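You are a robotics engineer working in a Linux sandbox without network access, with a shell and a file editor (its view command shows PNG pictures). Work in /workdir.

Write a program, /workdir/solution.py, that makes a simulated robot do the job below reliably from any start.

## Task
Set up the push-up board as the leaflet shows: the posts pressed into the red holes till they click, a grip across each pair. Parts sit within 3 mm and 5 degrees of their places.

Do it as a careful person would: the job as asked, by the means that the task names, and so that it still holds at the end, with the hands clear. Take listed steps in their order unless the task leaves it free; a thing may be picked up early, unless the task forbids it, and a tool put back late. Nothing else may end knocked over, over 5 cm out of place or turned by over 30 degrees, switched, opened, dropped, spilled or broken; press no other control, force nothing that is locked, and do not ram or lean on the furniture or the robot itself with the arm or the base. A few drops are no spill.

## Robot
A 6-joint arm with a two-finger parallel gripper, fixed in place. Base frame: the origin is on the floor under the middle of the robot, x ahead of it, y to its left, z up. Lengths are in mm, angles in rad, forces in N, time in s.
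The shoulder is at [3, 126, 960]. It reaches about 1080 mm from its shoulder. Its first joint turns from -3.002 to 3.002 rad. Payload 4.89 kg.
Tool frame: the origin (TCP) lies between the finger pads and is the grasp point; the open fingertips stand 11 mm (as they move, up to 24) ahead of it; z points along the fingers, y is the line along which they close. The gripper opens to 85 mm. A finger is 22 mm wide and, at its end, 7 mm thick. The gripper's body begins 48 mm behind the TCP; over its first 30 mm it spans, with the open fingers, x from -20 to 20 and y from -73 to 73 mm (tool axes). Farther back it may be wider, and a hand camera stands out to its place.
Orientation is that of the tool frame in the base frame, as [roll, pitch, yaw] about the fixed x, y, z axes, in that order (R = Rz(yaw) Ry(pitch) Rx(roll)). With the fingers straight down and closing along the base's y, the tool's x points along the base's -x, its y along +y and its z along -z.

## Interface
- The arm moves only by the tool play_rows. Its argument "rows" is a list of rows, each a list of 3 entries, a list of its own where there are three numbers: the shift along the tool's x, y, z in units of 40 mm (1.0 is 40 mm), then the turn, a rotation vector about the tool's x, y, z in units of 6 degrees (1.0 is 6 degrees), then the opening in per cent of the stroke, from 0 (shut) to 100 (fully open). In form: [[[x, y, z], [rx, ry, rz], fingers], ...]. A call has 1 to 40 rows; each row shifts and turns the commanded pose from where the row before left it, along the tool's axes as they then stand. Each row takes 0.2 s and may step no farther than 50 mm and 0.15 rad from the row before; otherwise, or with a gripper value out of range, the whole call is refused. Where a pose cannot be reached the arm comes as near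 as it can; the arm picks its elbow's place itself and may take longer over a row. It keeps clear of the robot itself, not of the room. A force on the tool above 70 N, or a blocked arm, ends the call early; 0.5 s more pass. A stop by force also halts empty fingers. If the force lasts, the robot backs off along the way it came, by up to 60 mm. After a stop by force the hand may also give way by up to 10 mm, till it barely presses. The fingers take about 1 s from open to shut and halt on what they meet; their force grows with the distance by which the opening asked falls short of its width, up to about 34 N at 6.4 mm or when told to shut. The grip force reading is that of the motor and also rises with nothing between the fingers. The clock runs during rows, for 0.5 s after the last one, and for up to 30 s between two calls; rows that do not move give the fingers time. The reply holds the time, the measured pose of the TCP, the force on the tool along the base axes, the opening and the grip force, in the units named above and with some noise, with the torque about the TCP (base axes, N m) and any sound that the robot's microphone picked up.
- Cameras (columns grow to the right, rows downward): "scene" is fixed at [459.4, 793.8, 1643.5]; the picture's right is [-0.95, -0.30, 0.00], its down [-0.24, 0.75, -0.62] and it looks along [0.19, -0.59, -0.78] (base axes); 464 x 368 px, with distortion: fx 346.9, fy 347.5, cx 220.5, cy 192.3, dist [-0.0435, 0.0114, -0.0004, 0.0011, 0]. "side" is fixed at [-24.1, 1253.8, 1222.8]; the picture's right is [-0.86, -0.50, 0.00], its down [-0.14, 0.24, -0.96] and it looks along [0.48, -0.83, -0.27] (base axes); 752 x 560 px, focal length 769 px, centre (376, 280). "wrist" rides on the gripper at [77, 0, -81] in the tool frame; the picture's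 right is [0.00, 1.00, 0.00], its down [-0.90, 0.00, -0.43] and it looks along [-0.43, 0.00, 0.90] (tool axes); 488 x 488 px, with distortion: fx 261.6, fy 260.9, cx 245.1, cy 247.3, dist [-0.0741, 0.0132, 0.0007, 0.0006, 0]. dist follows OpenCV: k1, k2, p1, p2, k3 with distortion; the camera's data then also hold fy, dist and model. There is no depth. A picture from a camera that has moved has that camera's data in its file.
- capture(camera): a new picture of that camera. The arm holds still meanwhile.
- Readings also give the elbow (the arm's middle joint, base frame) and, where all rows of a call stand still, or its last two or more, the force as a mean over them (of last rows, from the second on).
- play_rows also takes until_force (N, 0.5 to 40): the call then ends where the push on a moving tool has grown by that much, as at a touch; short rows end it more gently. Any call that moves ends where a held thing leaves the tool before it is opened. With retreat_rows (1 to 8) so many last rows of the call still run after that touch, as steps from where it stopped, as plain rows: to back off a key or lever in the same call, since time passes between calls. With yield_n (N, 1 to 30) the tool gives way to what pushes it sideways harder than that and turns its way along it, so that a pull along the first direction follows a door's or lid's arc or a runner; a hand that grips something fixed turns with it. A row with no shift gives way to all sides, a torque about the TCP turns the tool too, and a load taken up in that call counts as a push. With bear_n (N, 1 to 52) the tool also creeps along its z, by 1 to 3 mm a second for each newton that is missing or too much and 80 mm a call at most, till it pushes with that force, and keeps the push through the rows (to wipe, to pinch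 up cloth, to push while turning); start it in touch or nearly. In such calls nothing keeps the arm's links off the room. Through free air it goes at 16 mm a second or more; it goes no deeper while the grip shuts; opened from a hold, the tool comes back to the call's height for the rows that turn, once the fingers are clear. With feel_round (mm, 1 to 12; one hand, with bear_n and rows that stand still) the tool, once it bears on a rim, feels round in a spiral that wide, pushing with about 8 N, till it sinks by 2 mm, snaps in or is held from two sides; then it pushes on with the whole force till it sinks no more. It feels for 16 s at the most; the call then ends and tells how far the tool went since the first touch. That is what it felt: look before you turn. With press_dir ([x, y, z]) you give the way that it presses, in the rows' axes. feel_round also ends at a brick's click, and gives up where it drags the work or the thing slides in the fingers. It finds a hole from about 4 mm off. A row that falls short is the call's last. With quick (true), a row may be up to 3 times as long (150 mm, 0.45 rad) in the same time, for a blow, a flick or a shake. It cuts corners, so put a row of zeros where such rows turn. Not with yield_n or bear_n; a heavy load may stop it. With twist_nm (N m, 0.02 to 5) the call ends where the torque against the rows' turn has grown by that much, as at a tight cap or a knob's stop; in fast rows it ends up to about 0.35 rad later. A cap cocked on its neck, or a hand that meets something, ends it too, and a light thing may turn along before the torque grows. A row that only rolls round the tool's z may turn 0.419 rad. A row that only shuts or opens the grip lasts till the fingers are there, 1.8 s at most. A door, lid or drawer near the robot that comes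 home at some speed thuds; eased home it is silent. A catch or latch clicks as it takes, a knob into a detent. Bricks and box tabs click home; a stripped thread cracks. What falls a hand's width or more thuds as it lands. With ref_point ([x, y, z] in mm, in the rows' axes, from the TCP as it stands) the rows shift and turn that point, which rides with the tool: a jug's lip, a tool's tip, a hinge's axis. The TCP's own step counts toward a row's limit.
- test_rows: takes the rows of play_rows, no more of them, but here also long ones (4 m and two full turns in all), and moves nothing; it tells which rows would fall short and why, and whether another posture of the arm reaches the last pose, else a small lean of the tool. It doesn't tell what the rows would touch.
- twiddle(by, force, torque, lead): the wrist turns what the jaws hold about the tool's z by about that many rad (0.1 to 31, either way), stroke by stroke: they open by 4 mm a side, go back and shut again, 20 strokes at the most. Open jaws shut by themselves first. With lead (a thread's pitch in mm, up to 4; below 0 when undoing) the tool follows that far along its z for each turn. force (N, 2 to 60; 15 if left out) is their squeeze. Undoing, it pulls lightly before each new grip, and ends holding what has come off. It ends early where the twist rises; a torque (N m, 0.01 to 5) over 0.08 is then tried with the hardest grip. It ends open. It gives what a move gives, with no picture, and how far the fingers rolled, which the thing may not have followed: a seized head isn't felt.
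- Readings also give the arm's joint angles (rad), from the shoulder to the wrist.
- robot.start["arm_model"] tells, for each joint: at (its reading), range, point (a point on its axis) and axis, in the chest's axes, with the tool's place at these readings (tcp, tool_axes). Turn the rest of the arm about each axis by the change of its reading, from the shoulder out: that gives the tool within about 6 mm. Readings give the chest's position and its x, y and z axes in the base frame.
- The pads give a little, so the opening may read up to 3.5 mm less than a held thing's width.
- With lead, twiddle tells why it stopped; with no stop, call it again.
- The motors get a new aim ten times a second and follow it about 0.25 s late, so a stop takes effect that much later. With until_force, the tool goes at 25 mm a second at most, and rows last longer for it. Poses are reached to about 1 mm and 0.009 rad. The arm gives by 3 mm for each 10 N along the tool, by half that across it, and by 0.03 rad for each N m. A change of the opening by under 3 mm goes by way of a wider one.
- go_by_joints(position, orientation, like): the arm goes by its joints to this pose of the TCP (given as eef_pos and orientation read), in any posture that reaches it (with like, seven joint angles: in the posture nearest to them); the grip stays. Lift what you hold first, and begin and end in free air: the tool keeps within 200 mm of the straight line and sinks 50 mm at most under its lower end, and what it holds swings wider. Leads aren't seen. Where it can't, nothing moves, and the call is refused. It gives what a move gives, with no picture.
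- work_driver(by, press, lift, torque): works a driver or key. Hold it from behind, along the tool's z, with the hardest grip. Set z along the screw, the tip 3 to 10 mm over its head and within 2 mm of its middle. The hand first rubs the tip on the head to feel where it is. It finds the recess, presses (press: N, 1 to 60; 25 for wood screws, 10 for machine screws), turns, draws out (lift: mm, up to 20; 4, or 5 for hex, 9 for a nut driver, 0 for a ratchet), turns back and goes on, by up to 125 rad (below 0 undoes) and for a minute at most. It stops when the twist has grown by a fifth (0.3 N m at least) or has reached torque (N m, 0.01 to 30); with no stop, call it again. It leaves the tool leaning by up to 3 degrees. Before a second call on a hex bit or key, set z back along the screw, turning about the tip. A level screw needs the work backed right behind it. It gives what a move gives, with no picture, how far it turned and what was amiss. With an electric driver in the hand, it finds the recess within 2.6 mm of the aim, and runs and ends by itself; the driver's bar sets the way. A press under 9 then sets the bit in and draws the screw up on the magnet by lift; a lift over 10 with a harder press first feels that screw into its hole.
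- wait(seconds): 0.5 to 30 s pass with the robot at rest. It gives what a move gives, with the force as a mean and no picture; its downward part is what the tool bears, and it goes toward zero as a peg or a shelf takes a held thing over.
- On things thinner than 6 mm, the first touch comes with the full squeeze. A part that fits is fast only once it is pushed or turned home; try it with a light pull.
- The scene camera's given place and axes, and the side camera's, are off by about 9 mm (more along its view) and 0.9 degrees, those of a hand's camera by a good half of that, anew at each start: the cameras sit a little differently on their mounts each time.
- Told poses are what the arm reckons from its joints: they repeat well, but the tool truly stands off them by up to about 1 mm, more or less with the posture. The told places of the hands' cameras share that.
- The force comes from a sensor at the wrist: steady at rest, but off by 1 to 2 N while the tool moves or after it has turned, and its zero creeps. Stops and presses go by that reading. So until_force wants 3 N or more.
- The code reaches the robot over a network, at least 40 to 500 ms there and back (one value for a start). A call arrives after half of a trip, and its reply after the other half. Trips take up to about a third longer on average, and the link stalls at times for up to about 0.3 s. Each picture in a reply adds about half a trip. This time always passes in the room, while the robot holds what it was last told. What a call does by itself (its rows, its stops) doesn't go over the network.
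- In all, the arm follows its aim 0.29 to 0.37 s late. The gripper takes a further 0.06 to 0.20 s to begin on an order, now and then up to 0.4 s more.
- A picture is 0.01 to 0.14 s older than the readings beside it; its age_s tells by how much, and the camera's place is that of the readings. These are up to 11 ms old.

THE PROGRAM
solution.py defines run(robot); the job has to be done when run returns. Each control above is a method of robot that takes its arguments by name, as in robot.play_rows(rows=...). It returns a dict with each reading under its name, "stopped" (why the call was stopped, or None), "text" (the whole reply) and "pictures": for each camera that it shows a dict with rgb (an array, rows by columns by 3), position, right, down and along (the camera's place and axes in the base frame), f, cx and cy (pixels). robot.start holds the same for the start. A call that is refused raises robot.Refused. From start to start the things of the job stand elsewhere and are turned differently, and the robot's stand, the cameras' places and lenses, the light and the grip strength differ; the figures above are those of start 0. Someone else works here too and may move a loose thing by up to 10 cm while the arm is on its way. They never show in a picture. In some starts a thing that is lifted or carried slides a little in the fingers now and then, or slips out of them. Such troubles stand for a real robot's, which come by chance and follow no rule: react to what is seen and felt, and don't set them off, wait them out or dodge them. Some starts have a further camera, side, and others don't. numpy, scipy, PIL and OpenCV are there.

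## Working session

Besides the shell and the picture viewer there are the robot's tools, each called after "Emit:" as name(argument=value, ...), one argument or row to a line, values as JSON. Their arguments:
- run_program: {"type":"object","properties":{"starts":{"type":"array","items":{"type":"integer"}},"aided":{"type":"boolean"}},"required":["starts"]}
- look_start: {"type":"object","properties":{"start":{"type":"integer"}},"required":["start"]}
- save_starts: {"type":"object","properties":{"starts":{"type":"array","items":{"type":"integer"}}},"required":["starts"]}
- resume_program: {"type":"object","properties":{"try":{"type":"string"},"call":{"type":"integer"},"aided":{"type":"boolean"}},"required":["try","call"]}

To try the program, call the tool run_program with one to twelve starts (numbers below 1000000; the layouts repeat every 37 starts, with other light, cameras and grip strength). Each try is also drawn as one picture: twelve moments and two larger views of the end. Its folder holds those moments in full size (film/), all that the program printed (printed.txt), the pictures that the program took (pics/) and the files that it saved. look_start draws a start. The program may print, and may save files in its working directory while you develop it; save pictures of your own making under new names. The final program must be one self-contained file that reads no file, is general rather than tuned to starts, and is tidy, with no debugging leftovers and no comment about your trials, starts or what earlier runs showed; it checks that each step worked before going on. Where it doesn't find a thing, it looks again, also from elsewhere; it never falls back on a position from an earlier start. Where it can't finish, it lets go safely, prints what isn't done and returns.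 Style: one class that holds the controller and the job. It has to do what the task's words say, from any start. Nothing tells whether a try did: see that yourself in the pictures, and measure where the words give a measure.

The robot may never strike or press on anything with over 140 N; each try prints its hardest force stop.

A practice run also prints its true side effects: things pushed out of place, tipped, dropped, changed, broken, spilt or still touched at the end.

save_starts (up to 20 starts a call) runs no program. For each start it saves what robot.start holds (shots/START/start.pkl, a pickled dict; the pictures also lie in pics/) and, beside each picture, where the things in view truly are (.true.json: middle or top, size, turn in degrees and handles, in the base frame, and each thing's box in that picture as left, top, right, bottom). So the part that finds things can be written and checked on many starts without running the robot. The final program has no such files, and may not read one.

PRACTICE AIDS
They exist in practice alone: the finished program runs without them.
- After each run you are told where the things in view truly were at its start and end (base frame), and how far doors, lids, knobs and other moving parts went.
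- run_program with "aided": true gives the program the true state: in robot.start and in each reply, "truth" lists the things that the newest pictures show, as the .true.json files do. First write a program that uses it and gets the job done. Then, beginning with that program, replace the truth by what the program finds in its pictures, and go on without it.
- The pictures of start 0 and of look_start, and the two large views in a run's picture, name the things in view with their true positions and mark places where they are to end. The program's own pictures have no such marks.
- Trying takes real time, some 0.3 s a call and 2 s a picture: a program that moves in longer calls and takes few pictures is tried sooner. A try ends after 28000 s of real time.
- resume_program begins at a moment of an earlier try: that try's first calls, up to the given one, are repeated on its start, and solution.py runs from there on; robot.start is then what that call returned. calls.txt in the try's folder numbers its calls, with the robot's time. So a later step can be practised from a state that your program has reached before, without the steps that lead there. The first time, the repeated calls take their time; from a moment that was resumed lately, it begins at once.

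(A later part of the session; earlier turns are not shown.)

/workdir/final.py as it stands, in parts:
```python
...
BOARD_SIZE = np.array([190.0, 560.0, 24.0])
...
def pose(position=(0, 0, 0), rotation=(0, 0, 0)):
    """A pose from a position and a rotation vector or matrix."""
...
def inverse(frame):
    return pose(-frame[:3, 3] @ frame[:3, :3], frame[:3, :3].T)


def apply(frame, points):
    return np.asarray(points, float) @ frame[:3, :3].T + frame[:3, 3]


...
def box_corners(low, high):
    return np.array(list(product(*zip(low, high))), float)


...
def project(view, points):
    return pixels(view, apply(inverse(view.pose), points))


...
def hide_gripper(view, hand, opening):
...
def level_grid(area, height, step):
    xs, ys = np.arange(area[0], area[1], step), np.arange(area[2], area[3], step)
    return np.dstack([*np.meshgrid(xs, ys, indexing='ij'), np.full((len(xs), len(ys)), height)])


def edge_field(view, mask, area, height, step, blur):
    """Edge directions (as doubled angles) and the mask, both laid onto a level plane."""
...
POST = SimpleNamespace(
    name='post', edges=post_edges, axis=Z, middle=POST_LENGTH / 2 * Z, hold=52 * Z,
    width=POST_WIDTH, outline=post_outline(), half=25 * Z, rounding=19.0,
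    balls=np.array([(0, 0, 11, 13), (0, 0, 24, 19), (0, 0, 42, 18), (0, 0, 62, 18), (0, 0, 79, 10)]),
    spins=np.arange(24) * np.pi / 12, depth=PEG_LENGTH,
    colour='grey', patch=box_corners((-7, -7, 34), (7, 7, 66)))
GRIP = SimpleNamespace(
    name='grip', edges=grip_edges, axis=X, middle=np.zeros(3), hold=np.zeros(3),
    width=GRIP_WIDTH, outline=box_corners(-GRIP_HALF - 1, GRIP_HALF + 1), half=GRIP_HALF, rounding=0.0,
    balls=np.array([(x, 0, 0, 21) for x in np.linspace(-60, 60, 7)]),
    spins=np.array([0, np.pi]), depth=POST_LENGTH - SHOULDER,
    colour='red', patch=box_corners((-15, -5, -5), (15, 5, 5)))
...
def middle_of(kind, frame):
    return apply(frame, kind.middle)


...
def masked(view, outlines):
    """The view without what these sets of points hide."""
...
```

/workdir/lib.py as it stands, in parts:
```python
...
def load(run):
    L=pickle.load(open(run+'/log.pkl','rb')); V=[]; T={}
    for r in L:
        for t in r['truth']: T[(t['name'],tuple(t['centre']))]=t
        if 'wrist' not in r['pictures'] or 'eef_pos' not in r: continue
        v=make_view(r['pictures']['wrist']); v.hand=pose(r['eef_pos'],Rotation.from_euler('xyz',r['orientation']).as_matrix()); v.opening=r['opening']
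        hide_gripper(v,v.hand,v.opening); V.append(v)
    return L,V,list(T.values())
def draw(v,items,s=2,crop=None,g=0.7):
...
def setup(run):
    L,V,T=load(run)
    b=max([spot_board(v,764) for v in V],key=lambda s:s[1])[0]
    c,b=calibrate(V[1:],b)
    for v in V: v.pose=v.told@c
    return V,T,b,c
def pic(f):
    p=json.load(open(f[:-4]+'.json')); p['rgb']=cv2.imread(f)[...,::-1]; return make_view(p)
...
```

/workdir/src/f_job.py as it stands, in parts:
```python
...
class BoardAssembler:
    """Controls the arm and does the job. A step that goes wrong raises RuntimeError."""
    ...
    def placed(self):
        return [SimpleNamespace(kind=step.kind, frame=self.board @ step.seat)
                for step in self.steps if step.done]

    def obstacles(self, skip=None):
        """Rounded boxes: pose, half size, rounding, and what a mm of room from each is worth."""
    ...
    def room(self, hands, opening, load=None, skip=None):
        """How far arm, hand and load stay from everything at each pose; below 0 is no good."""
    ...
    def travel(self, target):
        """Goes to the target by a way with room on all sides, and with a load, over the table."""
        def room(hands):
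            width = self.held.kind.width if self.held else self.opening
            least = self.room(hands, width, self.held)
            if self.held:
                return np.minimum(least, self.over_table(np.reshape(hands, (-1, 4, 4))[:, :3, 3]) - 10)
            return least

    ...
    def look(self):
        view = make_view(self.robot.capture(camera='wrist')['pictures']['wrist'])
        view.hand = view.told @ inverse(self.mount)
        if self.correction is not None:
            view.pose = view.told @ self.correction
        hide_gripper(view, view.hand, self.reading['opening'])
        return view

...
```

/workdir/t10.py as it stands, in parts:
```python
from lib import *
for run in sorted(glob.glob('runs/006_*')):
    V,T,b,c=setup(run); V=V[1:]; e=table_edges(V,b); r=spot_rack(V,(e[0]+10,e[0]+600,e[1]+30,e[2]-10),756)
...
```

View /workdir/runs/010_start5/film.png

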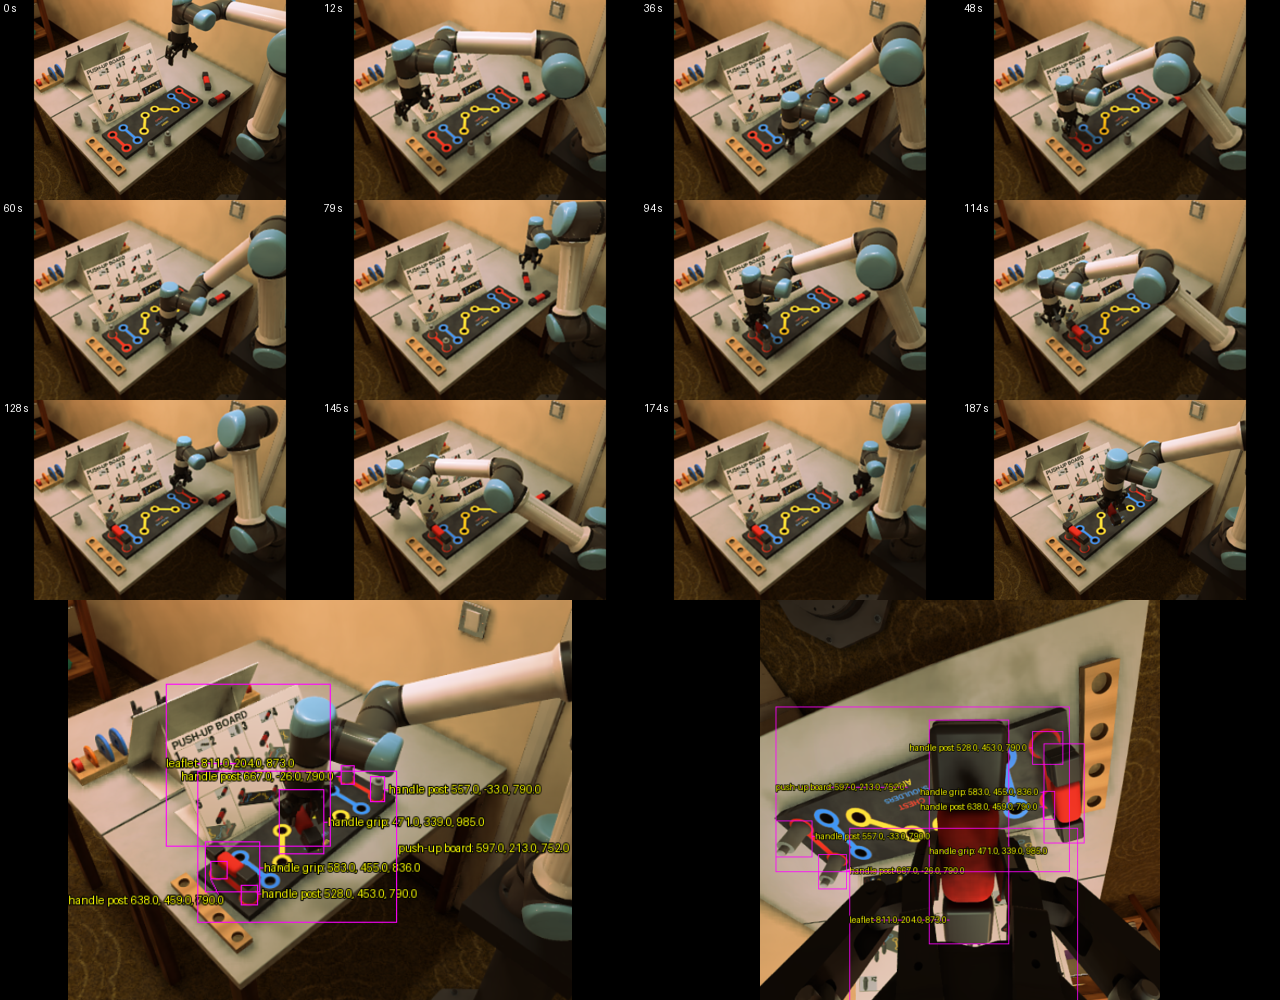

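```bash
cd /workdir && cat >> lib.py <<'E'
def looks(run):
    run=glob.glob(f'/workdir/runs/{run}')[0]
    R=pickle.load(open(run+'/rec.pkl','rb')); fs=sorted(glob.glob(run+'/pics/*_wrist.png'))[1:]
    assert len(R)==len(fs),(len(R),len(fs))
    V={}
    for r,f in zip(R,fs):
        v=pic(f); v.hand=r['hand']; v.pose=r['pose']; v.r=SimpleNamespace(**r); hide_gripper(v,v.hand,r['opening']); V[r['n']]=v
    return V
KIND={'post':POST,'grip':GRIP}
def tile(ims,cols,out='v/a.png'):
    ims=ims+[np.zeros_like(ims[0])]*(-len(ims)%cols)
    cv2.imwrite(out,np.vstack([np.hstack(ims[i:i+cols]) for i in range(0,len(ims),cols)]))
E
cat > t12.py <<'E'
from lib import *
V=looks('010_start5'); W=looks('010_start3'); U=looks('010_start10')
ims=[draw(V[n],[(board_edges,V[n].r.board)],1) for n in (82,84,88)]
ims+=[draw(W[86],[(grip_edges,W[86].hand@W[86].r.held[1])],1), draw(W[88],[(grip_edges,W[88].hand@W[88].r.held[1])],1)]
n=[k for k in U if U[k].r.held][-2]
ims+=[draw(U[n],[(grip_edges,U[n].hand@U[n].r.held[1])],1)]
tile(ims,3)
E
python3 t12.py; sed -n '/=== near right post/,$p' runs/010_start10/dev.txt | grep -v '#[89][0-9] t' | cut -c1-200 | head -32
```

```text
do_step [0.9s] === near right post done True
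!! do_step: no grip can be taken
  #79 t154.1 n2  [565.1, 9.5, 865.0] F[0.0, 0.1, -0.6] w55.9 g0.0
  #83 capture [('post', 574, 7, 790, 0), ('post', 684, 7, 790, 0)]
  #85 capture [('oard', 629, 250, 752, 0)]
  #87 capture 
  #89 capture 
  #91 capture 
  #93 capture 
map_room [2.1s] board [627.7 249.2 763.5] rv[ 0.   0.  -0.2] leaflet [909. 172. 739.] lim [ 433. -331.  524.] corr [-0.   0.6  9.9]
find_parts [0.2s] grip [ 734.1 -180.   755.9] ax[ 1.  -0.1 -0. ] 0.62
  #95 capture 
check_part [0.1s] grip [ 734.1 -179.3  757.9] ax[ 1.   -0.09 -0.01] 0.62 [  0.58 122.  ]
  #97 capture 
check_part [0.1s] grip [ 735.  -179.3  757.3] ax[ 1.  -0.1 -0. ] 0.62 [  0.54 111.  ]
pick [0.2s] held grip [-0.4  0.  15.5] ax[-0.92  0.    0.38] 0.00 pointing [ 0.38 -0.04 -0.92]
  #100 t191.4 n11  [620.2, 5.9, 886.2] F[-0.2, -1.0, -0.3] w33.8 g43.0
  #101 capture [('grip', 622, 6, 872, 0)]
check_held [0.0s] grip [-0.1  0.1 16.1] ax[-0.93  0.    0.38] 0.55 [ 0.55 91.  ]
check_board [0.0s] d[ 0.7  0.7 -0. ] [  0.8 102. ]
line_up [0.1s] home [621.6   7.2 851.3]
  #102 t193.1 n2  [621.7, 7.7, 870.2] F[-0.3, -0.9, -0.3] w33.8 g42.8
  #103 t194.7 n7 {'until_force': 12} [622.2, 7.5, 865.8] F[-0.1, 0.3, 0.7] w33.8 g43.3 stopped in row 4: the force on the tool changed by as much as was asked; the commanded pose now lies on the row's
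  #104 t196.0 n2  [621.5, 7.0, 875.3] F[0.2, 0.0, -1.6] w33.8 g42.5
!! do_step: the grip stopped 14 mm short of its seat
  #105 t197.2 n2  [620.6, 6.6, 887.1] F[0.1, 0.1, -1.8] w33.8 g43.1
  #106 capture [('grip', 623, 7, 873, 0)]
check_held [0.0s] grip [-0.1  0.1 16.2] ax[-0.92  0.    0.38] 0.56 [ 0.56 91.  ]
check_board [0.0s] d[ 0.7  0.5 -0. ] [  0.8 104. ]
line_up [0.1s] home [621.5   7.  851.4]
  #107 t198.9 n2  [622.1, 7.1, 870.0] F[0.0, -0.1, -1.1] w33.8 g42.8
  #108 t200.4 n7 {'until_force': 12} [622.2, 7.2, 865.7] F[-0.4, 0.0, 1.1] w33.8 g43.0 stopped in row 4: the force on the tool changed by as much as was asked; the commanded pose now lies on the row's
```

View /workdir/v/a.png

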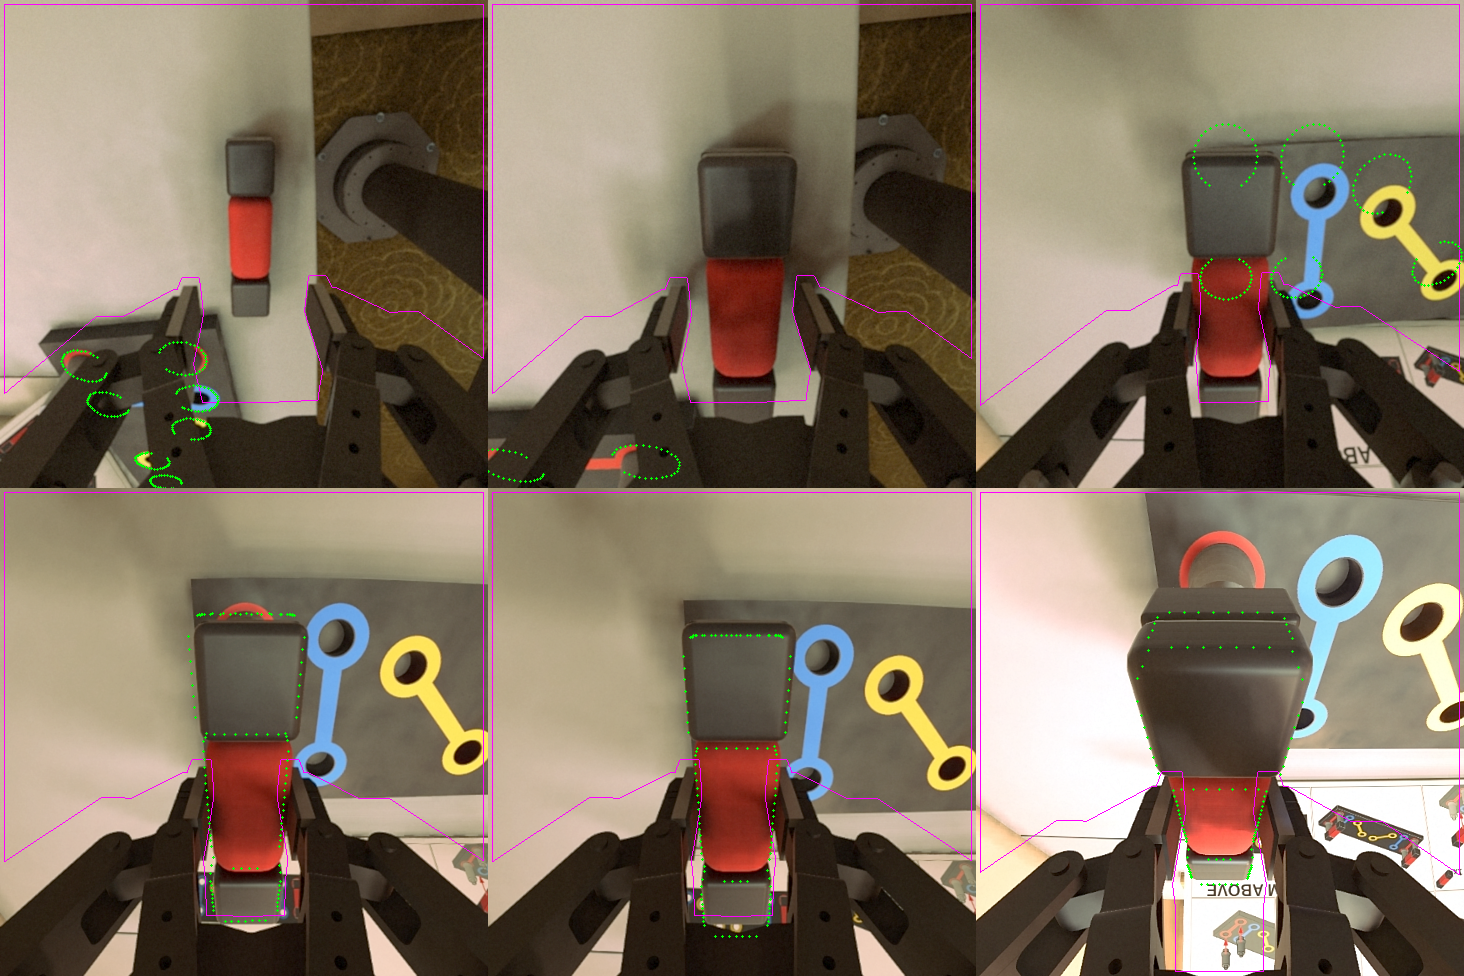

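```bash
cd /workdir && cat >> lib.py <<'E'
def job_at(v,start=0):
    """An assembler in the state of a recorded look."""
    st=pickle.load(open(f'/workdir/shots/{start}/start.pkl','rb'))
    J=BoardAssembler(SimpleNamespace(start=st)); r=v.r
    J.board,J.leaflet,J.rack,J.table_limits=r.board,r.leaflet,r.rack,r.limits
    J.loose=[SimpleNamespace(kind=KIND[k],frame=f,alike=0) for k,f in r.loose]
    for s,d in zip(J.steps,r.done): s.done=d
    J.held=r.held and SimpleNamespace(kind=KIND[r.held[0]],frame=r.held[1]); J.aim=v.hand; J.opening=r.opening
    return J
E
cat > t12.py <<'E'
from lib import *
V=looks('010_start5'); J=job_at(V[88],5)
J.aim=pose(45*Z)@V[84].hand
def follow(h,**k):
    print(np.c_[h[:,:3,3],h[:,:3,0],J.room(h,34,J.held)].round(1))
J.follow=follow
print(J.room(J.aim,34,J.held),[middle_of(p.kind,p.frame).round() for p in J.placed()])
J.travel(V[88].hand)
E
python3 t12.py; grep -n -A3 '^87 ' runs/010_start5/calls.txt | head -5;  sed -n '/=== near right post/,$p' runs/010_start1/dev.txt | grep -E 'find_parts|map_room' | cut -c1-200|head -3;  grep -E 'find_parts|map_room' runs/010_start9/dev.txt | cut -c1-300
```

```text
[-35.29011993] [array([636., 442., 791.]), array([526., 442., 791.]), array([581., 442., 838.]), array([636., -43., 791.]), array([526., -43., 791.])]
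[[ 452.8 -159.2  818.9   -0.2   -1.     0.   -23.9]
 [ 465.6 -147.7  825.3   -0.4   -0.9    0.   -10.7]
 [ 478.5 -136.1  831.7   -0.5   -0.9    0.    -5.9]
 [ 491.4 -124.5  838.1   -0.6   -0.8    0.    -5. ]
 [ 504.2 -113.   844.6   -0.7   -0.7   -0.    -2.1]
 [ 517.1 -101.4  851.    -0.8   -0.6   -0.     5. ]
 [ 530.   -89.9  857.4   -0.9   -0.5   -0.     9.1]
 [ 542.9  -78.3  863.9   -0.9   -0.4   -0.    11.7]
 [ 555.7  -66.7  870.3   -1.    -0.3   -0.    10.6]
 [ 568.6  -55.2  876.7   -1.    -0.1   -0.    12.1]
 [ 581.5  -43.6  883.1   -1.     0.    -0.    17.9]]
87:87 177.6 s play_rows
88-88 177.9 s capture
89-89 179.2 s play_rows
90-90 179.6 s capture
map_room [2.4s] board [629.3 250.4 765.1] rv[ 0.   0.  -0.1] leaflet [898. 193. 741.] lim [ 434. -390.  650.] corr [ 2.5  0.  10.8]
find_parts [0.4s] grip [1371.9  -78.8  758.9] ax[ 1.    0.02 -0.  ] 0.47 | grip [725.5 -59.4 757.8] ax[1.   0.04 0.  ] 0.59
map_room [2.6s] board [629.2 250.4 765.1] rv[ 0.   0.  -0.1] leaflet [898. 193. 741.] lim [ 434. -390.  650.] corr [ 2.5  0.  10.8]
map_room [1.6s] board [629.5 200.5 765.2] rv[ 0.  0. -0.] leaflet [896. 151. 741.] lim [ 434. -415.  595.] corr [-0.4 -0.8 -3. ]
map_room [2.4s] board [629.6 199.2 763.8] rv[ 0.   0.  -0.1] leaflet [897. 150. 740.] lim [ 435. -416.  599.] corr [-1.2 -1.3 -1.8]
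find_parts [2.8s] grip [ 832.4 -110.3  756.8] ax[ 0.99  0.17 -0.  ] 0.70 | grip [ 614.  -204.8  756.7] ax[0.31 0.95 0.  ] 0.74 | post [653.9 580.5 782.6] ax[ 0.   -0.01  1.  ] 0.53 | post [791.6 476.  781.6] ax[-0.01  0.    1.  ] 0.62 | post [466.1 540.3 783.8] ax[ 0.   -0.01  1.  ] 0.53 | post [478
map_room [2.6s] board [629.7 199.4 763.8] rv[ 0.  0. -0.] leaflet [896. 149. 740.] lim [ 435. -431.  599.] corr [-1.2 -1.3 -1.8]
find_parts [3.3s] grip [ 832.7 -110.5  756.8] ax[ 0.99  0.17 -0.  ] 0.71 | grip [ 614.2 -205.   756.7] ax[0.31 0.95 0.  ] 0.73 | post [654.  580.7 782.6] ax[ 0.   -0.01  1.  ] 0.54 | post [791.6 476.2 781.8] ax[-0.01  0.    1.  ] 0.60 | post [474.5 452.7 782.6] ax[ 0.   -0.01  1.  ] 0.48
map_room [2.5s] board [628.8 199.3 763.8] rv[ 0.   0.  -0.1] leaflet [895. 149. 740.] lim [ 434. -431.  599.] corr [-1.2 -1.3 -1.8]
find_parts [0.1s] grip [ 832.7 -110.3  756.7] ax[ 0.99  0.17 -0.  ] 0.68
map_room [2.4s] board [629.  199.1 763.8] rv[ 0.   0.  -0.1] leaflet [895. 149. 740.] lim [ 434. -431.  599.] corr [-1.2 -1.3 -1.8]
find_parts [0.1s] grip [ 833.1 -110.5  756.2] ax[ 0.99  0.17 -0.  ] 0.72
map_room [2.5s] board [628.9 199.2 763.8] rv[ 0.   0.  -0.1] leaflet [897. 150. 740.] lim [ 434. -436.  599.] corr [-1.2 -1.3 -1.8]
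find_parts [0.1s] grip [ 833.1 -110.6  756.4] ax[ 0.99  0.17 -0.  ] 0.68
map_room [2.4s] board [628.9 199.1 763.8] rv[ 0.   0.  -0.1] leaflet [894. 152. 740.] lim [ 434. -431.  599.] corr [-1.2 -1.3 -1.8]
find_parts [0.1s] grip [ 833.  -110.3  756.8] ax[ 0.99  0.17 -0.  ] 0.69
```

```bash
cd /workdir && cat > t12.py <<'E'
from lib import *
V=looks('010_start5'); J=job_at(V[88],5)
J.aim=pose(45*Z)@V[84].hand
print(J.table_limits, J.rack, len(J.loose))
ob=J.obstacles()
for o in ob:
    J.obstacles=lambda skip=None:[o]
    print(o[0][:3,3].round(),np.round(o[1]),J.room(J.aim,34,J.held).round(),J.room(J.aim,34).round(),J.room(V[84].hand,34).round())
E
python3 t12.py; grep -E 'find_parts|map_room' runs/010_start5/dev.txt | cut -c1-500;  for s in 0 1 2 3 4 7 8 9 10 12 13; do grep -m2 map_room runs/010_start$s/dev.txt | tail -1| cut -c16-; done
```

```text
(np.float64(386.035442831011), np.float64(-440.7466437571993), np.float64(599.2533562428007)) (array([[  1.        ,   0.        ,   0.        , 571.03540039],
       [  0.        ,   1.        ,   0.        , 537.2532959 ],
       [  0.        ,   0.        ,   1.        , 756.84591717],
       [  0.        ,   0.        ,   0.        ,   1.        ]]), array([129.99998474,  22.99999619])) 1
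[  0.   0. 241.] [3000 3000  500] [160.] [196.] [16.]
[581. 199. 753.] [ 95. 280.  12.] [122.] [266.] [250.]
[  -0. -941.   -0.] [3000  500 3000] [147.] [147.] [147.]
[837. 195. 843.] [210. 152.  60.] [248.] [275.] [263.]
[806. 198. 741.] [ 96. 210.   3.] [249.] [276.] [264.]
[571. 537. 747.] [130.  23.  11.] [1212.] [1244.] [1207.]
[ 447. -116.  786.] [ 0.  0. 25.] [-35.] [28.] [16.]
[636. 442. 791.] [ 0.  0. 25.] [545.] [570.] [559.]
[526. 442. 791.] [ 0.  0. 25.] [519.] [533.] [517.]
[581. 442. 838.] [74. 17. 17.] [517.] [517.] [503.]
[636. -43. 791.] [ 0.  0. 25.] [160.] [176.] [165.]
[526. -43. 791.] [ 0.  0. 25.] [64.] [108.] [91.]
map_room [1.6s] board [581.4 199.1 764.7] rv[ 0.  0. -0.] leaflet [806. 199. 741.] lim [ 386. -441.  599.] corr [ -4.4   0.4 -12.9]
map_room [2.3s] board [581.  199.3 764.8] rv[ 0.  0. -0.] leaflet [806. 198. 741.] lim [ 386. -441.  599.] corr [ -3.9  -0.1 -13.3]
find_parts [2.7s] grip [ 589.7 -241.3  756.9] ax[ 0.73 -0.69  0.  ] 0.80 | grip [ 439.5 -170.6  757.1] ax[0.12 0.99 0.  ] 0.85 | post [425.8 269.9 783.8] ax[0.   0.01 1.  ] 0.62 | post [734.6 471.4 784.1] ax[-0.01  0.    1.  ] 0.60 | post [832.  514.4 783.8] ax[-0.01  0.    1.  ] 0.59 | post [435.8 368.1 783.5] ax[-0. -0.  1.] 0.52 | post [ 447.1 -116.   785.8] ax[0. 0. 1.] 0.35
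 board [730.1 198.8 764.3] rv[ 0.  0. -0.] leaflet [996. 218. 740.] lim [ 535. -426.  599.] corr [ 0.4 -1.7  6.6]
 board [629.9 250.3 765.1] rv[ 0.   0.  -0.1] leaflet [899. 193. 741.] lim [ 435. -390.  650.] corr [ 2.5  0.  10.8]
 board [678.8 150.2 763.6] rv[ 0.   0.  -0.1] leaflet [941. 138. 740.] lim [ 484. -490.  550.] corr [-1.6  2.3  1.5]
 board [531.  250.6 764. ] rv[ 0.  0. -0.] leaflet [797. 124. 740.] lim [ 336. -389.  651.] corr [-0.6  2.2 -1.6]
 board [631.3 100.  764.4] rv[ 0.  0. -0.] leaflet [880. 109. 740.] lim [ 436. -540.  500.] corr [1.9 2.7 7.5]
 board [680.2 149.1 764.9] rv[ 0.  0. -0.] leaflet [933.  59. 741.] lim [ 485. -491.  549.] corr [ 7.3  2.1 -5.8]
 board [630.3 152.  767. ] rv[ 0.   0.  -0.1] leaflet [904. 256. 743.] lim [ 435. -468.  552.] corr [1.7 3.1 7.8]
 board [629.6 199.2 763.8] rv[ 0.   0.  -0.1] leaflet [897. 150. 740.] lim [ 435. -416.  599.] corr [-1.2 -1.3 -1.8]
 board [628.6 248.9 763.5] rv[ 0.  0. -0.] leaflet [910. 172. 739.] lim [ 434. -311.  649.] corr [-0.   0.6  9.9]
 board [631.5 200.1 764.2] rv[0. 0. 0.] leaflet [882. 195. 740.] lim [ 437. -440.  600.] corr [ 0.3 -5.8 -6.7]
 board [679.  100.7 763.9] rv[0. 0. 0.] leaflet [932.  97. 740.] lim [ 484. -474.  501.] corr [-4.6 -0.5 16.1]
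```

```bash
cd /workdir && cat >> lib.py <<'E'
def truth(layout):
    T={}
    for f in glob.glob(f'/workdir/shots/{layout%37}/**/*.true.json',recursive=True):
        d=json.load(open(f)); d=d['things'] if isinstance(d,dict) else d
        for t in d:
            if 'centre' in t: T[(t['name'],tuple(np.round(t['centre'])))]=t
    return list(T.values())
E
cat > t12.py <<'E'
from lib import *
T=truth(9); print(T[0])
V=looks('010_start9'); W=looks('010_start8'); U=looks('010_start10')
ims=[]
g=[f for k,f in V[105].r.loose if k=='grip'][0]
def at(v,e,f,s=3,w=160):
    c=project(v,f[:3,3]+[0,0,30*(e is post_edges)]); return draw(v,[(e,f)],s,(c[0]-w/2,c[1]-w/2,w,w))
ims+=[at(V[n],grip_edges,g) for n in (3,5,105)]
n=[k for k in W if k>60][:3]; print(list(W))
p=[f for k,f in W[90].r.loose if k=='post'][0]; print(p.round(2))
ims+=[at(W[90],post_edges,p),draw(W[90],[],1)[:480,:480],draw(U[3],[],1,g=1)[:480,:480]]
tile(ims,3)
E
python3 t12.py; sed -n '/=== far right post/,$p' runs/010_start8/dev.txt | cut -c1-200 | head -5;  grep -E 'find_parts' runs/010_start8/dev.txt | cut -c1-400|head -2
```

```text
{'name': 'handle grip', 'centre': [615.0, -204.0, 757.0], 'size': [148.0, 34.0, 34.0], 'yaw': 72.0, 'tilt': 0, 'foot_top_z': [740.0, 774.0], 'box': [255, 95, 293, 128]}
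[3, 5, 7, 9, 11, 13, 15, 17, 21, 28, 30, 34, 41, 43, 48, 50, 52, 54, 56, 58, 60, 62, 66, 73, 75, 79, 81, 88, 90, 95, 97, 99, 101, 103, 105, 107, 109, 114, 116, 118, 120, 122, 124, 126, 128, 133, 135, 137, 139, 141, 143, 145, 150, 152, 154, 156, 158, 160, 162]
[[  1.    -0.    -0.   838.54]
 [  0.     1.    -0.   511.96]
 [  0.     0.     1.   742.43]
 [  0.     0.     0.     1.  ]]
do_step [1.0s] === far right post done True
  #87 t154.0 n20  [826.5, 514.5, 866.6] F[-1.4, 0.7, 0.2] w56.2 g0.1
  #88 capture [('post', 685, -93, 790, 0)]
check_part [0.1s] post [838.4 511.9 786.4] ax[-0. -0.  1.] 0.50 [ 0.63 71.  ]
  #89 t157.4 n9 {'until_force': 8} [838.8, 511.7, 802.5] F[0.5, 1.7, 0.2] w56.2 g0.0
find_parts [3.4s] grip [ 604.2 -183.4  759.7] ax[1.   0.04 0.  ] 0.79 | grip [ 546.7 -270.5  759.3] ax[ 1.   -0.01  0.  ] 0.74 | post [515.3 490.6 791. ] ax[0. 0. 1.] 0.52 | post [837.8 512.6 786.5] ax[-0.01 -0.01  1.  ] 0.52 | post [487.  373.9 786.4] ax[ 0.   -0.01  1.  ] 0.46 | post [453.3 444.3 786.8] ax[ 0.   -0.01  1.  ] 0.43
find_parts [3.2s] grip [ 546.8 -270.1  760. ] ax[ 1.   -0.01  0.01] 0.74 | grip [ 528.2 -187.4  760.8] ax[1.   0.04 0.  ] 0.76 | post [837.  512.5 787.2] ax[-0.01 -0.01  1.  ] 0.50 | post [487.2 374.1 786.4] ax[ 0. -0.  1.] 0.50
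```

View /workdir/v/a.png

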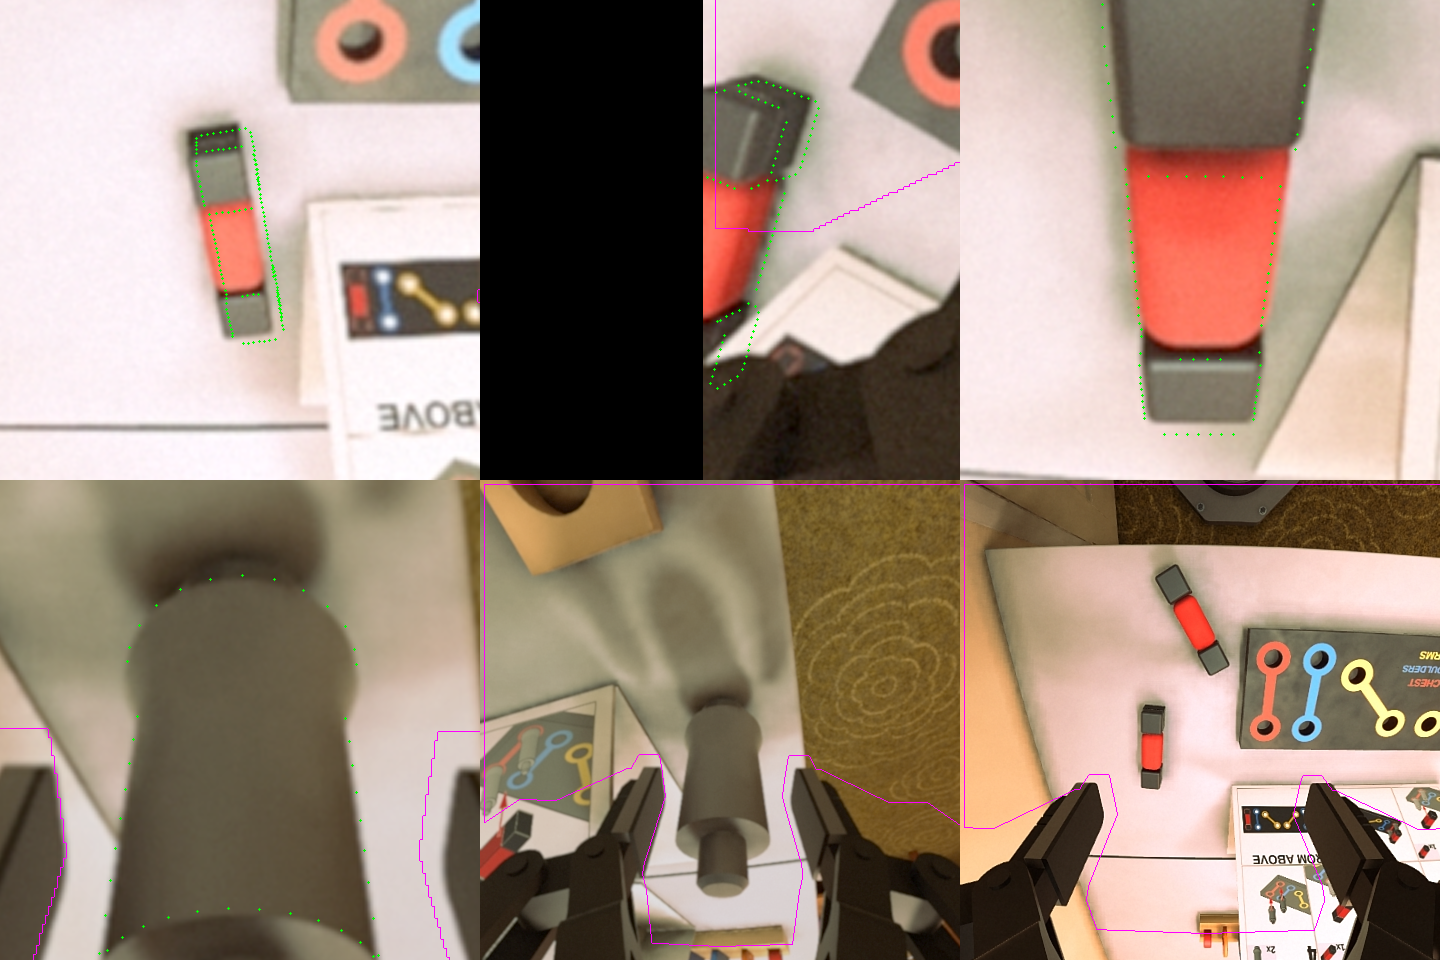

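```bash
cd /workdir && cat >> lib.py <<'E'
def survey_views(run):
    """The first survey's views with the calibration of the run, and the state after it."""
    V=list(looks(run).values()); corr=inverse(V[6].told)@V[6].pose
    for v in V[:6]: v.pose=v.told@corr
    return V[:6],V[6]
RUNS10=[f'010_start{s}' for s in (0,1,2,3,4,5,7,8,9,10,12,13)]
E
cat > t13.py <<'E'
from lib import *
def table_edges2(views, board):
    middle, step = board[:3, 3], 2.0
    area = np.add(middle[[0, 0, 1, 1]], [-450, 250, -900, 700])
    hull = apply(board, box_corners(-BOARD_SIZE*[.55,.52,1], BOARD_SIZE*[.55,.52,0]))
    F=[edge_field(v, masked(v,[hull]).free, area, middle[2]-BOARD_SIZE[2], step, 1.0) for v in views]
    field, count = (np.sum(p,0) for p in zip(*[(f.real,m.astype(float)) for f,m in F]))
    grid = level_grid(area,0,step)-middle
    out=[]
    for axis,sign,span in ((0,-1,400),(1,-1,150),(1,1,150)):
        near=np.abs(grid[...,1-axis]-(50 if axis else 0))<span+50*axis
        prof=(1-2*axis)*(field*near).sum(1-axis)/((count*near).sum(1-axis)+50)
        line=grid[:,0,0] if axis==0 else grid[0,:,1]
        prof=np.where(sign*line>BOARD_SIZE[axis]/2+20,prof,0)
        pk=np.flatnonzero(prof==maximum_filter(prof,11)); pk=pk[np.argsort(-prof[pk])[:3]]
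        out.append(' '.join(f'{line[i]:.0f}:{prof[i]:.2f}' for i in pk))
    return out
for run in RUNS10:
    V,a=survey_views(run); print(run,table_edges2(V,a.r.board))
for run in sorted(glob.glob('runs/006_*')):
    V,T,b,c=setup(run); print(run[5:],table_edges2(V[1:],b))
E
python3 t13.py
```

```text
010_start0 ['-200:0.61 -118:0.07 -430:0.04', '-652:0.48 -616:0.10 -674:0.04', '402:0.57 314:0.33 362:0.27']
010_start1 ['-200:0.60 -118:0.15 -418:0.03', '-652:0.53 -314:0.17 -678:0.15', '402:0.61 314:0.35 362:0.29']
010_start2 ['-200:0.60 -118:0.12 -430:0.04', '-652:0.51 -346:0.16 -616:0.10', '400:0.51 314:0.37 362:0.26']
010_start3 ['-200:0.63 -422:0.09 -118:0.06', '-652:0.53 -616:0.10 -680:0.08', '402:0.56 312:0.32 360:0.28']
010_start4 ['-200:0.60 -118:0.06 -422:0.05', '-652:0.49 -676:0.05 -618:0.04', '402:0.57 314:0.30 362:0.23']
010_start5 ['-200:0.68 -412:0.07 -426:0.05', '-652:0.51 -486:0.07 -618:0.06', '402:0.67 362:0.26 312:0.26']
010_start7 ['-200:0.61 -118:0.10 -246:0.04', '-646:0.48 -304:0.11 -680:0.07', '402:0.55 314:0.33 362:0.25']
010_start8 ['-200:0.64 -116:0.20 -340:0.04', '-654:0.59 -406:0.22 -618:0.18', '402:0.59 310:0.32 372:0.22']
010_start9 ['-200:0.68 -238:0.04 -430:0.04', '-652:0.53 -302:0.10 -614:0.10', '402:0.59 314:0.32 362:0.28']
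010_start10 ['-200:0.60 -118:0.15 -422:0.03', '-652:0.51 -458:0.15 -414:0.14', '402:0.54 314:0.35 362:0.25']
010_start12 ['-200:0.58 -118:0.04 -422:0.04', '-646:0.50 -618:0.07 -680:0.06', '402:0.57 312:0.31 360:0.27']
010_start13 ['-200:0.64 -118:0.13 -138:0.04', '-652:0.59 -618:0.18 -676:0.16', '402:0.60 314:0.32 362:0.27']
006_start11 ['-200:0.62 -416:0.32 -364:0.17', '-652:0.55 -616:0.12 -676:0.09', '402:0.64 314:0.34 362:0.29']
006_start14 ['-200:0.66 -116:0.14 -344:0.04', '-652:0.59 -420:0.16 -370:0.14', '402:0.67 316:0.37 370:0.25']
006_start16 ['-200:0.63 -116:0.18 -412:0.17', '-652:0.57 -676:0.14 -616:0.14', '402:0.65 314:0.44 362:0.28']
006_start19 ['-200:0.61 -118:0.15 -150:0.04', '-646:0.54 -462:0.14 -512:0.12', '402:0.53 314:0.36 372:0.20']
006_start22 ['-200:0.70 -364:0.08 -418:0.06', '-646:0.45 -410:0.16 -460:0.07', '402:0.68 314:0.27 362:0.23']
006_start26 ['-200:0.62 -420:0.26 -364:0.14', '-646:0.46 -678:0.07 -620:0.05', '402:0.55 314:0.33 362:0.29']
006_start3 ['-200:0.63 -418:0.13 -364:0.11', '-652:0.54 -678:0.11 -618:0.10', '402:0.55 314:0.35 362:0.24']
006_start32 ['-200:0.62 -118:0.11 -434:0.04', '-652:0.54 -360:0.17 -614:0.12', '402:0.59 314:0.38 362:0.28']
006_start34 ['-200:0.67 -414:0.18 -432:0.04', '-652:0.58 -616:0.13 -676:0.13', '402:0.56 314:0.42 362:0.26']
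006_start4 ['-200:0.60 -118:0.08 -436:0.05', '-652:0.49 -678:0.06 -616:0.05', '402:0.58 314:0.34 362:0.25']
006_start7 ['-200:0.63 -118:0.08 -350:0.04', '-646:0.47 -680:0.07 -622:0.05', '402:0.51 316:0.34 372:0.19']
006_start8 ['-200:0.65 -118:0.16 -422:0.03', '-652:0.58 -618:0.20 -406:0.19', '402:0.65 314:0.44 372:0.26']
```

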